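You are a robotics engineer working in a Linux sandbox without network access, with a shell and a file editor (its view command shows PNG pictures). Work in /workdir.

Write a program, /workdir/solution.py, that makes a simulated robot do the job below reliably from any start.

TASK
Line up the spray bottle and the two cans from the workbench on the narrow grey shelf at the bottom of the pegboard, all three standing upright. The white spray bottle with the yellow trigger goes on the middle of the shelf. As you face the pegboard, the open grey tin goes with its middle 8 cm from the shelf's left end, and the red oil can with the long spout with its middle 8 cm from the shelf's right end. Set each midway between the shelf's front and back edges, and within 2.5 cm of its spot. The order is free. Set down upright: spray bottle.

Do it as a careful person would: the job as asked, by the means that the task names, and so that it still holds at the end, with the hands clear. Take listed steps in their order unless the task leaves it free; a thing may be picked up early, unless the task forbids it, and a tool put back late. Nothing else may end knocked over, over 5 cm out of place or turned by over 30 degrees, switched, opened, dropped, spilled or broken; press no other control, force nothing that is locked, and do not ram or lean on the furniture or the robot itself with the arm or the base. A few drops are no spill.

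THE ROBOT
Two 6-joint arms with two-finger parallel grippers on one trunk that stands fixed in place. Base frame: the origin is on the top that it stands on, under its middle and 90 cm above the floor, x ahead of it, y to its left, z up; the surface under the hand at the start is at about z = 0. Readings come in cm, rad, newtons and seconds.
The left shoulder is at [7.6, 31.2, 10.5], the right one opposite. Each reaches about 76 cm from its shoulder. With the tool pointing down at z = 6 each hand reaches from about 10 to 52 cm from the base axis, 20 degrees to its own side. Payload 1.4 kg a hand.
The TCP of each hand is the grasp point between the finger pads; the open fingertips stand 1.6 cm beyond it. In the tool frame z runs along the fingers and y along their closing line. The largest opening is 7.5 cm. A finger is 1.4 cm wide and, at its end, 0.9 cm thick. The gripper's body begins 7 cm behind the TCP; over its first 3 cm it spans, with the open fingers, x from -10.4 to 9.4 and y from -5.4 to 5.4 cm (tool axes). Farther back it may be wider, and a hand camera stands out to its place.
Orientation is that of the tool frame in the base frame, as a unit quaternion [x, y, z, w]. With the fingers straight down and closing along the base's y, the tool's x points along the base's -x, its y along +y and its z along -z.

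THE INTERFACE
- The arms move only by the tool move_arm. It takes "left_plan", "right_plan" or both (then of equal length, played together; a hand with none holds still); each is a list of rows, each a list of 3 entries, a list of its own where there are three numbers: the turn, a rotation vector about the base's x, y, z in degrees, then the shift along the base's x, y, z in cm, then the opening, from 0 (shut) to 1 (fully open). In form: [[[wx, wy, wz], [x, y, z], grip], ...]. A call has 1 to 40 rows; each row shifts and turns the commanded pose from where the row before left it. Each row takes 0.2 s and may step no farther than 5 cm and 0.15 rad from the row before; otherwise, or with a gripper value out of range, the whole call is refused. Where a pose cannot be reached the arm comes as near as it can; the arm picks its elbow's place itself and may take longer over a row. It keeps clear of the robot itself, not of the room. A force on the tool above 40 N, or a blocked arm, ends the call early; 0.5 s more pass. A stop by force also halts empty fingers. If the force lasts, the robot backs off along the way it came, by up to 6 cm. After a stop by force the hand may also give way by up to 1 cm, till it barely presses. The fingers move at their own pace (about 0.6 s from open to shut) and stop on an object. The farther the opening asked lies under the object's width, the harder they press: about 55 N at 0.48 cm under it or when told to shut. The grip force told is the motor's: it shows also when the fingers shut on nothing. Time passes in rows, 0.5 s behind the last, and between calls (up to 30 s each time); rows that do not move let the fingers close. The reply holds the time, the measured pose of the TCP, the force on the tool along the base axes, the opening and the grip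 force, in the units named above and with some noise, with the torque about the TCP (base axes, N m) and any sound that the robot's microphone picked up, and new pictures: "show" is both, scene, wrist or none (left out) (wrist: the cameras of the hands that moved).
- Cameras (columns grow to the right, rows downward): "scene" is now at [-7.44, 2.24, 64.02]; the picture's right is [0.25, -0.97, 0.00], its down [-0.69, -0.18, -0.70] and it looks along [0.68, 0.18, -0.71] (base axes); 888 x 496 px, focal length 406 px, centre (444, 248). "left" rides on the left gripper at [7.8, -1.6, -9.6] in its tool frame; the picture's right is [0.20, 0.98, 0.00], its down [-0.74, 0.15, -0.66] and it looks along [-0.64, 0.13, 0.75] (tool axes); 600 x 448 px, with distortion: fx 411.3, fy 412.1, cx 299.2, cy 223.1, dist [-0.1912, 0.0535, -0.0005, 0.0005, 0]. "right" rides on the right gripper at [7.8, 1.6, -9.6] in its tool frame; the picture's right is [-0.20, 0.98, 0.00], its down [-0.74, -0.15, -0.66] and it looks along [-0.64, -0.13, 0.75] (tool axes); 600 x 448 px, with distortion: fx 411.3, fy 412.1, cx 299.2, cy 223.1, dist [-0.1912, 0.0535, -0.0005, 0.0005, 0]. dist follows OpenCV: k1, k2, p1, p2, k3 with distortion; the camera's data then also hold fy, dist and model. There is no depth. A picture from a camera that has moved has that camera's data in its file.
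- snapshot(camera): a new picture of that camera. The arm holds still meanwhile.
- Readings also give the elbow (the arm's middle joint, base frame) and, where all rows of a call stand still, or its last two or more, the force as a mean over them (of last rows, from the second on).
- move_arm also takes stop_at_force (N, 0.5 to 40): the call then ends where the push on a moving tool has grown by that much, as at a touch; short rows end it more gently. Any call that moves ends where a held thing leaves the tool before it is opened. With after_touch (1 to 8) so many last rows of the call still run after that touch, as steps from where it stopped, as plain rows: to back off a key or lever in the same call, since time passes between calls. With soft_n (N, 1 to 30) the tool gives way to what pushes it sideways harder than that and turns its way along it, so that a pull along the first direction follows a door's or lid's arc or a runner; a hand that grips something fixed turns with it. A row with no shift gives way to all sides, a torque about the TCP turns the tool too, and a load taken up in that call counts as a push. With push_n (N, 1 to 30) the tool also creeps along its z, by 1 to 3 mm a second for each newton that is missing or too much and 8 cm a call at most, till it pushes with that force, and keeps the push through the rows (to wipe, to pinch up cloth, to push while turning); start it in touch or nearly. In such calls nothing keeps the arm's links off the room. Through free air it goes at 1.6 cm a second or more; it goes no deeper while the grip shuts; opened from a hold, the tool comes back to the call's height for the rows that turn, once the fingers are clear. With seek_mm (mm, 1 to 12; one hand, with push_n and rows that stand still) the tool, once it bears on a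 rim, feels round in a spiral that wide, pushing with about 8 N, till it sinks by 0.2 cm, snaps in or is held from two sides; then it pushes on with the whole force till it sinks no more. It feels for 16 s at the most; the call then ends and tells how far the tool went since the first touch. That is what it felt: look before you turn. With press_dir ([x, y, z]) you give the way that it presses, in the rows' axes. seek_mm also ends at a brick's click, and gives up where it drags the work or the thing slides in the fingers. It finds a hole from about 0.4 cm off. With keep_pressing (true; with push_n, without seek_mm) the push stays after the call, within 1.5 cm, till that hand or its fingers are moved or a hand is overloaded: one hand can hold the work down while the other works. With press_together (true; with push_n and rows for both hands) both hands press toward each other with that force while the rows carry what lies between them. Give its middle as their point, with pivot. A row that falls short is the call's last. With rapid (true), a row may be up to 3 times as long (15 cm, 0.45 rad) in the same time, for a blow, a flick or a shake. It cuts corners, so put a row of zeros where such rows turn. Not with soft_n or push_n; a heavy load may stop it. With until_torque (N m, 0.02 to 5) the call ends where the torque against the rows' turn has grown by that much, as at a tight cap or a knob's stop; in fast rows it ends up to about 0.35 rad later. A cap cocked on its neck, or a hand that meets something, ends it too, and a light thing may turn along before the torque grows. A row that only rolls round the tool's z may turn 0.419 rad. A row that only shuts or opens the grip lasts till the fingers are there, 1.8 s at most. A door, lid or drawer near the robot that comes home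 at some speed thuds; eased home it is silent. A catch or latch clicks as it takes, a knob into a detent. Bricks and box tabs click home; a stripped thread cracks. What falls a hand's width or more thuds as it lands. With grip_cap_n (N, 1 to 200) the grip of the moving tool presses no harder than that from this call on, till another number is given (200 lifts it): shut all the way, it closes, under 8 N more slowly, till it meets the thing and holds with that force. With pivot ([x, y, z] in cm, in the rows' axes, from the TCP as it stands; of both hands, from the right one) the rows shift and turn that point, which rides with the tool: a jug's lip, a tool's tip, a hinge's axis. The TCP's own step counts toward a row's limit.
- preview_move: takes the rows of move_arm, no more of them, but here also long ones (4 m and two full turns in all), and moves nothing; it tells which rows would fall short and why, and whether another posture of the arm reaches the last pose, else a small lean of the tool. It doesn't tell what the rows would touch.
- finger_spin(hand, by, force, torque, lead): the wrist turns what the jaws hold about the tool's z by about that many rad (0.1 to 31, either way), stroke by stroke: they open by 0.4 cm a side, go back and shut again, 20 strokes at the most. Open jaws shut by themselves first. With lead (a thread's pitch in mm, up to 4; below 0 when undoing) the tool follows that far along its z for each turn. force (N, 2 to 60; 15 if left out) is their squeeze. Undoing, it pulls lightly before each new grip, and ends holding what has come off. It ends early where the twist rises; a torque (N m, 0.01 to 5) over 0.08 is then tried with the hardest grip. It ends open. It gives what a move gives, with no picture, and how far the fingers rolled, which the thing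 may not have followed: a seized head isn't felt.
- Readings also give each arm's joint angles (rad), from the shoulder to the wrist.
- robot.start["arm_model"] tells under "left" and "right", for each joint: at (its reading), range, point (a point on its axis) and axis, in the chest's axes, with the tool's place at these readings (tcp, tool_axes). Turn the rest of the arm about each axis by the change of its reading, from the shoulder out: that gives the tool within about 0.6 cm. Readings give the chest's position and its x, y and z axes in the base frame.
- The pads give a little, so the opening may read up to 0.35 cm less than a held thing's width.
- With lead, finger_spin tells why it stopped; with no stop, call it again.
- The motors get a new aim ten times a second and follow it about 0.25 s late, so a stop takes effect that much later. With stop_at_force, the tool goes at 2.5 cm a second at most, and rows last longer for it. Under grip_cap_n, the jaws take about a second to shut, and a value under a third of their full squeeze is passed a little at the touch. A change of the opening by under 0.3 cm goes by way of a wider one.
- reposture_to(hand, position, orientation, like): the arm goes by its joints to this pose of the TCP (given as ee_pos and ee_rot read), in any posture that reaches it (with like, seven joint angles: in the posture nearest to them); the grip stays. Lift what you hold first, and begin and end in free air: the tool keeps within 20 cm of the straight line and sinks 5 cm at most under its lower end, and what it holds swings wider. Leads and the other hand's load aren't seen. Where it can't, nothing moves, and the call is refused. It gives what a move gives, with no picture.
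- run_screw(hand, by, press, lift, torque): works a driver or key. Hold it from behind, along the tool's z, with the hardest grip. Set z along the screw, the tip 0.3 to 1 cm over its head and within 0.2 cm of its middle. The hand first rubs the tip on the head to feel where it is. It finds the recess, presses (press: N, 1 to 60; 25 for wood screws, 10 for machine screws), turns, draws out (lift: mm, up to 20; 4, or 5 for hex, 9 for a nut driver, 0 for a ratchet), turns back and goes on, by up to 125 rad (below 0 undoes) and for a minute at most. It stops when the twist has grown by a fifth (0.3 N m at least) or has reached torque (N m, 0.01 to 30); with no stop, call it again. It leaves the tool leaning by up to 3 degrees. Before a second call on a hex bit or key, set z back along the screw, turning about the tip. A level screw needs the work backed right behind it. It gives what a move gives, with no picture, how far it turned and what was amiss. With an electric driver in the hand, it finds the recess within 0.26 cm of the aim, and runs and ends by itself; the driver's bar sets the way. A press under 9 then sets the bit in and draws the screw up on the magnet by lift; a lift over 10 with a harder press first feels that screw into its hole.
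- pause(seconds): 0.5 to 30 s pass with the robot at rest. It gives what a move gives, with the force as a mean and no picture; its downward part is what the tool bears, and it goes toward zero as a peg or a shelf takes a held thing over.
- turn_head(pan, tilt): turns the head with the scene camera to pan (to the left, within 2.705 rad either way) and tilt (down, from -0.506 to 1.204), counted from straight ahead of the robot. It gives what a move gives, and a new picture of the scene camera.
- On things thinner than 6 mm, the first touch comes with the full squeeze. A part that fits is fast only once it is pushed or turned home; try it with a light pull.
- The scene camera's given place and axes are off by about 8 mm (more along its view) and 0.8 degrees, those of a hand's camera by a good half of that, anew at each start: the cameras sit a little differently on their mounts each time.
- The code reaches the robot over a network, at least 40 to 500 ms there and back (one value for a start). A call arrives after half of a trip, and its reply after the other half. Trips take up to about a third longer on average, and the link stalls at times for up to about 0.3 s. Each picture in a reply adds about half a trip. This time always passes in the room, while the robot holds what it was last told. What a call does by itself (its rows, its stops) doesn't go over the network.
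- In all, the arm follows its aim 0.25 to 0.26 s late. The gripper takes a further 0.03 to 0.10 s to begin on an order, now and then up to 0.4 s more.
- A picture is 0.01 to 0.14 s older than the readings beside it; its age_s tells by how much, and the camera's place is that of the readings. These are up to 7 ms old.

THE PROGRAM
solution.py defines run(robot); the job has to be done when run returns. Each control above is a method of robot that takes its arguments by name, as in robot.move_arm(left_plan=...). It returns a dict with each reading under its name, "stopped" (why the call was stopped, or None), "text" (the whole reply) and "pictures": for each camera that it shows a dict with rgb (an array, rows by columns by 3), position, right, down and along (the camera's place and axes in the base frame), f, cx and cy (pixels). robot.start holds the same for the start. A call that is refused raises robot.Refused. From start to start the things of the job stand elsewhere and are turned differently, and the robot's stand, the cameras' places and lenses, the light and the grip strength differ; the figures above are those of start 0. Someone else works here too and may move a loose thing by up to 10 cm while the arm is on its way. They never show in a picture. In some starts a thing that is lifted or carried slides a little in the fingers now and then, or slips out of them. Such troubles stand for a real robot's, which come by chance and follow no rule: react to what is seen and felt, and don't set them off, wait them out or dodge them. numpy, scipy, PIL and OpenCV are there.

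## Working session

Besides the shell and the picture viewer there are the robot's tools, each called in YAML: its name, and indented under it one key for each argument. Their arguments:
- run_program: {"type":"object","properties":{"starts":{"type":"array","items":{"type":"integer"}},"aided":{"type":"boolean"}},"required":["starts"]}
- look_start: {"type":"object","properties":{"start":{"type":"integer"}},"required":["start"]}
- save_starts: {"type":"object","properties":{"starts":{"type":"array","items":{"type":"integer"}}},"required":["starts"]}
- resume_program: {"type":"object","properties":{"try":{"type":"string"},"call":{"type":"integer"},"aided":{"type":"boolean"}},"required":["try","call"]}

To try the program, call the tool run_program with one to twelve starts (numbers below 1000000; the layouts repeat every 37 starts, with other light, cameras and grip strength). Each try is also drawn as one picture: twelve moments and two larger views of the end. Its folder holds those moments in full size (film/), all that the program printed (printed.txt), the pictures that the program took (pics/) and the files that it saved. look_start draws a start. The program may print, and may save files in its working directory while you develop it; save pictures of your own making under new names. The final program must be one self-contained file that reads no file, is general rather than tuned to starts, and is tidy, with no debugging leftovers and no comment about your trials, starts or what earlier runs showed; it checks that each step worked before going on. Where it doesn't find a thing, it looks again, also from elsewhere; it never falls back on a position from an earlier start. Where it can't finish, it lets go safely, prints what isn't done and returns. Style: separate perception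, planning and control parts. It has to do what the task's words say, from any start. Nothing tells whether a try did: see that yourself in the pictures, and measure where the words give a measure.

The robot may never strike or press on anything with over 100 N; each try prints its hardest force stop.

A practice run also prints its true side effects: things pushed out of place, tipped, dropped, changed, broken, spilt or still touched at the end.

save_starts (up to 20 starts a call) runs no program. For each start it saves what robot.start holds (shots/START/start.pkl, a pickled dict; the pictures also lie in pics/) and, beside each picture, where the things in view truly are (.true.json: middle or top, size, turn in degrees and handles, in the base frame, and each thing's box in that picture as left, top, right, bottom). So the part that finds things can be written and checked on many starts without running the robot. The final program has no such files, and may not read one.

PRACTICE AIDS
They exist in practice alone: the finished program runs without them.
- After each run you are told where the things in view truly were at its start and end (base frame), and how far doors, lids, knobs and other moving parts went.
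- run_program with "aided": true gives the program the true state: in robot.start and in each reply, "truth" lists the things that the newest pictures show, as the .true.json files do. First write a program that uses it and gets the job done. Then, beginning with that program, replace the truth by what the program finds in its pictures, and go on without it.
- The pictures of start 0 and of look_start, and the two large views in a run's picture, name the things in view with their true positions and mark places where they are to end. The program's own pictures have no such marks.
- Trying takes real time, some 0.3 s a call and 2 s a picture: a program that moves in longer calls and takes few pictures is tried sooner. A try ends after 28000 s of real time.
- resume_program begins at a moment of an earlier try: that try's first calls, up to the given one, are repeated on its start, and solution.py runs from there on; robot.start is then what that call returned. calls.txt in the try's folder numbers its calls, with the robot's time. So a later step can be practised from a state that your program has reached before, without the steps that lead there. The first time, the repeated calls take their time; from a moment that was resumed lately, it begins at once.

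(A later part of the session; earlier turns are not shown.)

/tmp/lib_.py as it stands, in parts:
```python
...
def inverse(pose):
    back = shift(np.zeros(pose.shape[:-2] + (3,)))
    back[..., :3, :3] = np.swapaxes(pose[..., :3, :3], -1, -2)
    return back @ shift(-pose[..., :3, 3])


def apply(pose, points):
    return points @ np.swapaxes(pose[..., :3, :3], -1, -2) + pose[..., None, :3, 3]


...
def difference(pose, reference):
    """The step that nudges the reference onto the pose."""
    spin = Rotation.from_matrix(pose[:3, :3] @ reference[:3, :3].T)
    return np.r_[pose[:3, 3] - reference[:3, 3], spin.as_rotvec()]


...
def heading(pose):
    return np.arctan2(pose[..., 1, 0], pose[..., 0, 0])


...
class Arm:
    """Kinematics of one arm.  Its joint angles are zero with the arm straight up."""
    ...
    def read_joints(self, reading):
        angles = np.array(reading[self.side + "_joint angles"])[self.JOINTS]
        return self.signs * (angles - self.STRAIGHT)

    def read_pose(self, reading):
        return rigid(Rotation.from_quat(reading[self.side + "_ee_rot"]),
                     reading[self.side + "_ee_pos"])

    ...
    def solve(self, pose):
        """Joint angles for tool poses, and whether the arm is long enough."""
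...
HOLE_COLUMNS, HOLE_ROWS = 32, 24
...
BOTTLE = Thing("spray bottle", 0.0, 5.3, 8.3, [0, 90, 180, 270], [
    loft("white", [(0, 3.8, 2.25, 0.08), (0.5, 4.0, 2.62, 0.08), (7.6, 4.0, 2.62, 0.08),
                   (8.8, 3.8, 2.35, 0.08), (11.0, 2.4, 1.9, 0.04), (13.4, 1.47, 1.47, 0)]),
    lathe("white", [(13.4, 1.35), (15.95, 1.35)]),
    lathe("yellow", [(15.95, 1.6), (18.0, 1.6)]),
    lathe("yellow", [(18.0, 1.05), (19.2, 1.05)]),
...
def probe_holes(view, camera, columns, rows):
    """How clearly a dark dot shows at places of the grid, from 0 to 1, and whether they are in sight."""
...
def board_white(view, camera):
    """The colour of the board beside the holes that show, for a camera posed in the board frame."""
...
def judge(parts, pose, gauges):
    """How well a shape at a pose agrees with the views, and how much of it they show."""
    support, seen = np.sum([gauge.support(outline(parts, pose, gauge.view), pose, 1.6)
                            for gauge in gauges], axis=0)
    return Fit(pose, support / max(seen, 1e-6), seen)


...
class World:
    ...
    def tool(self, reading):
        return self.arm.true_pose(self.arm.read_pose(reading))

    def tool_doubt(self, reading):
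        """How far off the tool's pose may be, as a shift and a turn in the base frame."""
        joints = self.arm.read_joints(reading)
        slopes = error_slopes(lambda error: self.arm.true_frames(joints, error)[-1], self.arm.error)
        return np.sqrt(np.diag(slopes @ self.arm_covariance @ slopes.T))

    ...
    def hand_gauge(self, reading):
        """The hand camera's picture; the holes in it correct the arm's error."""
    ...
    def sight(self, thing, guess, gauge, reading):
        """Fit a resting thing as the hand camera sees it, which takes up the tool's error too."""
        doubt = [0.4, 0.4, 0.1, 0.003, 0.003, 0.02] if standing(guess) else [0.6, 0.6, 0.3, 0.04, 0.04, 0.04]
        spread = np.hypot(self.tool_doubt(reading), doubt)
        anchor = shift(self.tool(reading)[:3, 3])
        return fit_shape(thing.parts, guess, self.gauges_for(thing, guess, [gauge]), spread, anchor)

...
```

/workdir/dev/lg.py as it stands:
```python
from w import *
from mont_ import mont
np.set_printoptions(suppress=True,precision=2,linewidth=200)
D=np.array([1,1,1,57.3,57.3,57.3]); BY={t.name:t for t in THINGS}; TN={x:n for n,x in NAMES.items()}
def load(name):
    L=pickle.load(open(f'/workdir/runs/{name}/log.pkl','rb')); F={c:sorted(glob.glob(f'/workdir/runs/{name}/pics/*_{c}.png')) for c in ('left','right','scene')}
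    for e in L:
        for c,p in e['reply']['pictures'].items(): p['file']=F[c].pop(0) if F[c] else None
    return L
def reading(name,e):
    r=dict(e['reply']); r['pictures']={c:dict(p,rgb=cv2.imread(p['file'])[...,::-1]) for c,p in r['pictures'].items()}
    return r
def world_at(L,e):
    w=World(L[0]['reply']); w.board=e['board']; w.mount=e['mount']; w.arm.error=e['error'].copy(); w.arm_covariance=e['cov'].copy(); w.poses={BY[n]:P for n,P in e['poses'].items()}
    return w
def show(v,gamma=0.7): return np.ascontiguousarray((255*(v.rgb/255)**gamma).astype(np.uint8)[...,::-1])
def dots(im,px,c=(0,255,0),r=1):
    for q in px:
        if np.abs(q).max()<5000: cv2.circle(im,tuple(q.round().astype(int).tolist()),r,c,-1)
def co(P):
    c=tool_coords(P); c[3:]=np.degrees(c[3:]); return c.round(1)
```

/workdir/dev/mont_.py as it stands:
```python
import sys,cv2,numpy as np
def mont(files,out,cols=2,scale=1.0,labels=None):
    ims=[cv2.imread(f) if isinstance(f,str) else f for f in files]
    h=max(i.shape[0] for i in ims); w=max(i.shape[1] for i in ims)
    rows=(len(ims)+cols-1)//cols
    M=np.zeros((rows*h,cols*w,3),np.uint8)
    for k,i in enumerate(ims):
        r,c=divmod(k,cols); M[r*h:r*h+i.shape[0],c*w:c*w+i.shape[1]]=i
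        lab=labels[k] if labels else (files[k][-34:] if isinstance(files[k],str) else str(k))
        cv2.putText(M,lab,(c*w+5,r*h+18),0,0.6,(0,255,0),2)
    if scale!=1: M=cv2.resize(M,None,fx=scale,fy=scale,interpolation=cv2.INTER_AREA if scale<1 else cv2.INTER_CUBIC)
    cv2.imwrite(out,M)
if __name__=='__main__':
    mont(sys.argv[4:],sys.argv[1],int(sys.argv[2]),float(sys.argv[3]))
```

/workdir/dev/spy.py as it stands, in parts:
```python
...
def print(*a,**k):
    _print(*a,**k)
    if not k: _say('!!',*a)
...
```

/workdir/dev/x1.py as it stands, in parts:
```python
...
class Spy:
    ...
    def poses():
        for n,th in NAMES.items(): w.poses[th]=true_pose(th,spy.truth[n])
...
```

View /tmp/a.png

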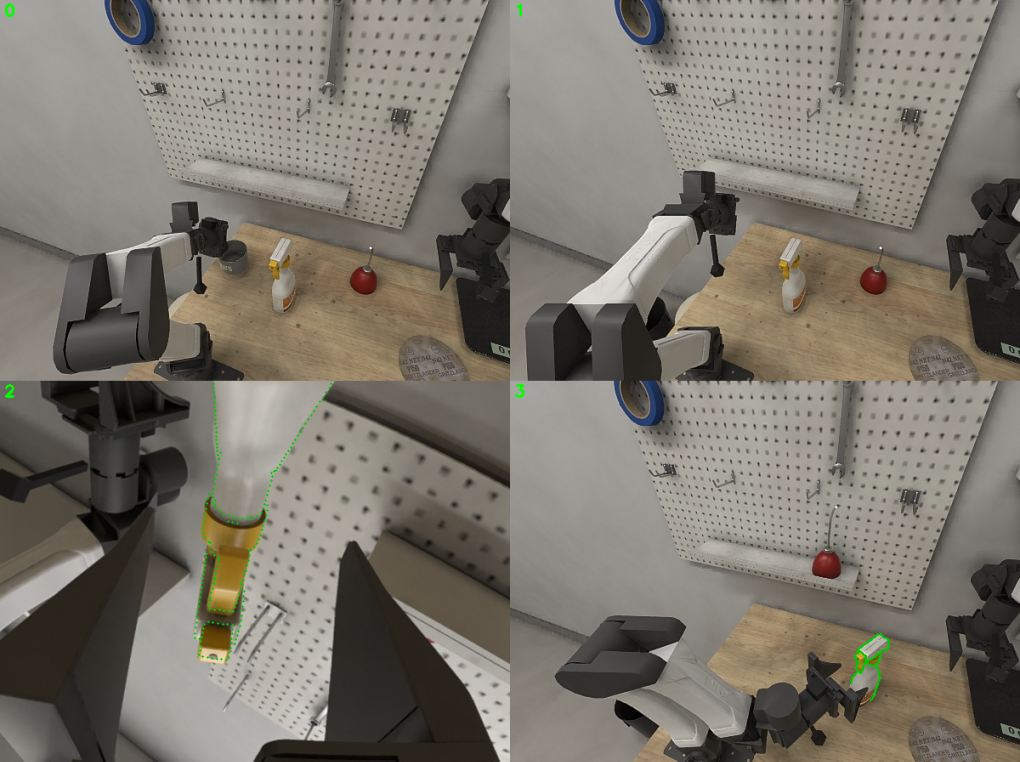

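```bash
cd /workdir/dev && grep -E "^2[4-7] " ../runs/031_start141/log.txt | cut -c90-400; cat > /tmp/v.py <<'E'
from lg import *
name='031_start141'; L=load(name)
for n in (160,162,164,166,168,202,205):
    e=L[n]
    if 'left' not in e['reply']['pictures']: continue
    r=reading(name,e); w=world_at(L,e); G=w.hand_gauge(r); v=G.view; cam=inverse(w.board)@v.pose
    columns, rows = np.mgrid[1:HOLE_COLUMNS - 2, 5:HOLE_ROWS - 2]; d,seen=probe_holes(v,cam,columns,rows)
    print(n,'white',G.white,board_white(v,cam),(seen&(d>0.7)).sum(),seen.sum(), 'median',np.median(v.rgb,axis=(0,1)))
    if n>=168:
        f=w.sight(BOTTLE,w.poses[BOTTLE],G,r); print(f.quality,f.seen,judge(BOTTLE.parts,w.poses[BOTTLE],[G])[1:])
E
OMP_NUM_THREADS=1 PYTHONPATH=.:$PYTHONPATH python /tmp/v.py
```

```text
0. 0. 0. 0.] F [-0. -1.  0.] stopped in row 9 (left hand): the held thing left the tool; the commanded pose is now the measured one heard: thud, thud, thud, thud
. 0. 0. 0. 0.] F [-0.  0.  1.] 
 0. 0. 0.] F [ 0. -0. -1.] 
. 0. 0. 0.] F [-0. -1. -2.] 
160 white [189.91 187.46 179.99] [189.91 187.46 179.99] 229 256 median [173. 170. 163.]
162 white [196.89 193.24 186.13] [196.89 193.24 186.13] 293 313 median [173. 169. 161.]
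164 white [198.52 195.67 187.84] [198.52 195.67 187.84] 263 288 median [167. 163. 156.]
166 white [179.82 175.94 168.75] [179.82 175.94 168.75] 120 171 median [111. 104.  92.]
168 white [188.   184.56 176.94] [188.   184.56 176.94] 104 124 median [100.  94.  81.]
0.6973350784890999 0.5236112027446065 (np.float64(0.5853488113706642), np.float64(0.532724505327245))
205 white [171.   167.72 160.79] [171.   167.72 160.79] 55 83 median [90. 84. 73.]
0.7031583175594477 0.3779761904761905 (np.float64(0.6024289766929236), np.float64(0.39349112426035504))
```

```bash
cd /workdir/dev && cat > /tmp/v.py <<'E'
from lg import *
name='031_start141'; L=load(name)
for n in (130,140,150,156,158,160,162,164,166,168,169): 
    P=L[n]['poses'].get('spray bottle'); print(n,L[n]['tag'][-20:],apply(P,np.array([-.8,0,11.2]))[0],np.degrees(heading(P)).round(1),L[n]['truth']['degreaser spray bottle']['yaw'],list(L[n]['poses']))
e=L[168]; r=reading(name,e); w=world_at(L,e); G=w.hand_gauge(r); print(w.tool_doubt(r)*D)
f=w.sight(BOTTLE,L[158]['poses']['spray bottle'],G,r); print(f.quality,f.seen)
E
OMP_NUM_THREADS=1 PYTHONPATH=.:$PYTHONPATH python /tmp/v.py; awk '/^[0-9]+ t/{n=$1} n>=140&&n<=168' ../runs/031_start141/log.txt | grep "search\|fit_rest" | cut -c1-120 | head -30
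```

```text
130 advance/deliver/look [28.83  0.56 12.95] -30.9 -30.0 ['spray bottle', 'oil can']
140 dvance/survey/travel [29.26  0.68 11.2 ] -30.1 -30.0 ['spray bottle', 'oil can']
150 dvance/survey/travel [29.27  0.67 11.2 ] -30.1 -30.0 ['spray bottle', 'oil can']
156 nce/survey/turn_head [29.27  0.67 11.2 ] -30.1 -30.0 ['spray bottle', 'oil can']
158 advance/pick [29.27  0.67 11.2 ] -30.1 -30.0 ['spray bottle', 'oil can']
160 ck/travel/watch/look [29.27  0.67 11.2 ] -30.1 -30.0 ['spray bottle', 'oil can']
162 ck/travel/watch/look [29.27  0.66 11.2 ] -30.0 -30.0 ['spray bottle', 'oil can']
164 ck/travel/watch/look [29.28  0.66 11.2 ] -30.0 -30.0 ['spray bottle', 'oil can']
166 ck/travel/watch/look [29.28  0.66 11.2 ] -30.0 -30.0 ['spray bottle', 'oil can']
168 ance/pick/watch/look [29.28  0.66 11.2 ] -30.0 -30.0 ['spray bottle', 'oil can']
169 advance/survey/rise [29.3   0.65 11.2 ] -30.0 -30.0 ['spray bottle', 'oil can']
[0.05 0.06 0.05 0.07 0.08 0.08]
0.6932841958271408 0.5323549794138029
      search gre q0.47 s1.00 err [ -3.71 -48.3   91.2 ] tilt 89.1/0 yaw -43 true [26.0, 32.3, -86.9] OLD 3.6s
      search gre q0.47 s1.00 err [ -3.98 -48.56  91.15] tilt 90.2/0 yaw -30 true [26.0, 32.3, -86.9] OLD 4.2s
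      search gre q0.88 s0.25 err [-17.35  15.86  89.93] tilt 0.0/0 yaw 15 true [26.0, 32.3, -86.9] OLD 4.9s
      search gre q0.62 s0.18 err [23.4  16.55 90.93] tilt 89.7/0 yaw 126 true [26.0, 32.3, -86.9] OLD 3.5s
      search gre q0.56 s0.35 err [-18.06  14.24  91.21] tilt 93.0/0 yaw 163 true [26.0, 32.3, -86.9] OLD 6.0s
      search gre q0.49 s1.00 err [ -5.41 -51.04  91.2 ] tilt 91.1/0 yaw -158 true [26.0, 32.3, -86.9] OLD 3.5s
      search gre q0.51 s1.00 err [ -3.9  -48.62  91.2 ] tilt 91.5/0 yaw 136 true [26.0, 32.3, -86.9] OLD 5.7s
```

```bash
cd /workdir/dev && awk '/^[0-9]+ t/{n=$1} n>=160&&n<=168' ../runs/031_start141/log.txt | grep "hand_gauge" | cut -c1-120; cat > /tmp/v.py <<'E'
from lg import *
name='031_start141'; L=load(name)
for n in (160,162,164,166,168,169,171,173,175): print(n,(L[n]['error']*np.r_[1,1,1,[57.3]*6]).round(1), np.degrees(Arm(L[0]['reply'],'left').read_joints(L[n]['reply'])).round(0))
e=L[168]; r=reading(name,e); w=world_at(L,e); w.last_joints=w.arm.solve(w.arm.read_pose(L[166]['reply']))[0]
T0=w.tool(r); G=w.hand_gauge(r); print(w.tool_doubt(r)*D, difference(w.tool(r),T0)*D)
f=w.sight(BOTTLE,L[158]['poses']['spray bottle'],G,r); print(f.quality,f.seen)
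E
OMP_NUM_THREADS=1 PYTHONPATH=.:$PYTHONPATH python /tmp/v.py; sed -n 76,177p ../parts/20_see.py
```

```text
      hand_gauge holes 251 doubt [0.1 0.1 0.1 0.1 0.1 0.1] 0.1s
      hand_gauge holes 277 doubt [0.1 0.1 0.1 0.1 0.1 0.1] 0.1s
      hand_gauge holes 233 doubt [0.1 0.1 0.1 0.1 0.1 0.1] 0.2s
      hand_gauge holes 159 doubt [0.1 0.1 0.1 0.1 0.1 0.1] 0.1s
      hand_gauge holes 112 doubt [0.1 0.1 0.1 0.1 0.1 0.1] 0.1s
160 [-1.8 -0.4 -0.4 -0.4 -0.  -0.8  0.4 -2.4  1.6] [-45. -41. 106.  44. -58. -19.]
162 [-1.8 -0.4 -0.4 -0.6  0.2 -0.8  0.4 -2.3  1.9] [-68. -51. 126.  36. -67. -21.]
164 [-1.6 -0.4 -0.4 -0.8 -0.4 -0.6  0.4 -2.7  2. ] [-86. -63. 158. -19. -70.  12.]
166 [-1.7 -0.5 -0.3 -0.1 -0.8 -0.1 -0.4 -2.2  2.8] [-83. -55. 164. -21. -52.  -0.]
168 [-1.7 -0.5 -0.4 -0.2 -0.4 -0.4  0.7 -2.   2.4] [-72. -18. 170. -66. -41.   1.]
169 [-1.8 -1.  -1.9 -1.5  0.4 -5.8  5.5 -3.1  2.1] [-71. -32. 125.  -8. -40.  -0.]
171 [-1.8 -1.  -1.9 -1.5  0.4 -5.8  5.5 -3.1  2.1] [-68. -40. 117.  20. -49. -10.]
173 [-1.4 -0.9 -2.  -1.3  0.8 -5.   4.5 -3.1  2. ] [-54. -42. 105.  49. -47. -21.]
175 [-1.4 -0.8 -1.9 -1.3  1.1 -5.4  4.2 -2.9  1.7] [-12. -43.  99.  58. -19. -13.]
[0.07 0.06 0.06 0.1  0.1  0.11] [ 0.01 -2.33 -0.08 -0.02  0.33 -0.21]
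0.14870547911264528 0.5337386269644335


def find_holes(view, camera, half_width):
    """Pixels and places of the dark dots on the picture, flattened onto the board's face."""
    cell = 1 / 6
    places = np.stack(np.meshgrid(np.arange(-half_width, half_width, cell), np.arange(10, 82, cell)), -1)
    pixels = view.project(on_board(places), camera)
    shade = sample(view.shade, pixels)
    smooth = cv2.GaussianBlur(shade, (0, 0), 1.5)
    darkest = (smooth == cv2.erode(smooth, np.ones((7, 7)))) & view.shows(pixels)
    rows, columns = np.nonzero(darkest[7:-7, 7:-7])
    rows, columns = rows[:, None] + 7, columns[:, None] + 7
    angles = np.linspace(0, 2 * np.pi, 12, endpoint=False)
    around = (rows + np.rint(6.5 * np.sin(angles)).astype(int),
              columns + np.rint(6.5 * np.cos(angles)).astype(int))
    ring = smooth[around]
    dot = ((ring.min(1) - smooth[rows, columns][:, 0] > 0.04) & (np.ptp(ring, axis=1) < 0.2)
           & view.shows(pixels[around]).all(1))
    down, across = np.mgrid[-4:5, -4:5].reshape(2, -1)
    patch = rows[dot] + down, columns[dot] + across
    weights = np.clip(np.median(ring[dot], axis=1, keepdims=True) - shade[patch] - 0.02, 1e-6, None)
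    return (weights[..., None] * places[patch]).sum(1) / weights.sum(1, keepdims=True)


def number_holes(places):
    """The largest patch of dots that lie a pitch apart: their indices, and columns and rows."""
    tree, links = cKDTree(places), [[] for _ in places]
    for step in np.eye(2, dtype=int):
        misses, others = tree.query(places + HOLE_PITCH * step)
        for k in np.flatnonzero(misses < 0.7):
            links[k].append((others[k], step))
            links[others[k]].append((k, -step))
    left, best = set(range(len(places))), {}
    while len(left) > len(best):
        queue = [left.pop()]
        patch = {queue[0]: np.zeros(2, int)}
        for k in queue:
            for other, step in links[k]:
                if other not in patch:
                    patch[other] = patch[k] + step
                    queue.append(other)
        left -= set(patch)
        best = max(best, patch, key=len)
    return list(best), np.array(list(best.values()))


def hole_place(columns, rows):
    return FIRST_HOLE + HOLE_PITCH * np.stack([columns, rows], -1)


def probe_holes(view, camera, columns, rows):
    """How clearly a dark dot shows at places of the grid, from 0 to 1, and whether they are in sight."""
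    probes = np.array([[0, 0], [0.9, 0], [-0.9, 0], [0, 0.9], [0, -0.9]])
    pixels = view.project(on_board(hole_place(columns, rows)[..., None, :] + probes), camera)
    shade = sample(view.shade, pixels)
    depth = np.sort(shade[..., 1:] - shade[..., :1], axis=-1)[..., 1]
    return np.clip(depth / 0.12, 0, 1), view.shows(pixels).all(-1)


def edge_evidence(view, camera, offsets):
    """Log odds that the board's outline fits the picture if the camera is shifted by whole holes."""
    across, up = reach = np.abs(offsets).max(0)
    dots, seen = probe_holes(view, camera, *np.mgrid[-across:HOLE_COLUMNS + across, -up:HOLE_ROWS + up])
    votes = seen * (3 * dots - 1.2)
    return np.array([votes[column:column + HOLE_COLUMNS, row:row + HOLE_ROWS].sum()
                     for column, row in reach - offsets])


def register(view, camera, doubt):
    """Correct a camera's pose in the board frame by the holes that it sees.

    Doubt is how far off it may be along the board, in y and z.  Gives the pose
    and its information matrix, or None if too few holes show.
    """
    places = find_holes(view, camera, 45 + 2 * doubt[0])
    if len(places) < 10:
        return None
    used, numbers = number_holes(places)
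    if len(used) < 8 or np.ptp(numbers, axis=0).min() < 1:
        return None
    rays = view.rays(view.project(on_board(places), camera))
    numbers = numbers + np.rint(np.median((places[used] - FIRST_HOLE) / HOLE_PITCH - numbers, axis=0))
    step, leeway = np.zeros(6), np.array([10, 10, 10, 0.1, 0.1, 0.1])

    def misfit(step):
        misses = hit_board(rays[used], nudge(camera, step)) - FIRST_HOLE - HOLE_PITCH * numbers
        return np.r_[misses.ravel() / 0.07, step / leeway]

    for _ in range(3):
        fit = least_squares(misfit, step, loss="soft_l1", x_scale=leeway)
        step = fit.x
        counted = (hit_board(rays, nudge(camera, step)) - FIRST_HOLE) / HOLE_PITCH
        used = np.flatnonzero(HOLE_PITCH * np.linalg.norm(counted - np.rint(counted), axis=1) < 0.3)
        numbers = np.rint(counted[used])
    if len(used) < max(8, 0.5 * len(places)):
        return None
    reach = np.ceil(3 * np.asarray(doubt) / HOLE_PITCH + np.abs(step[1:3]) / HOLE_PITCH).astype(int)
    offsets = np.mgrid[-reach[0]:reach[0] + 1, -reach[1]:reach[1] + 1].reshape(2, -1).T
    surprise = 0.5 * (((step[1:3] + HOLE_PITCH * offsets) / doubt) ** 2).sum(1)
    best = offsets[np.argmax(edge_evidence(view, nudge(camera, step), offsets) - surprise)]
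    step[1:3] += HOLE_PITCH * best
    return nudge(camera, step), fit.jac.T @ fit.jac, len(used)
```

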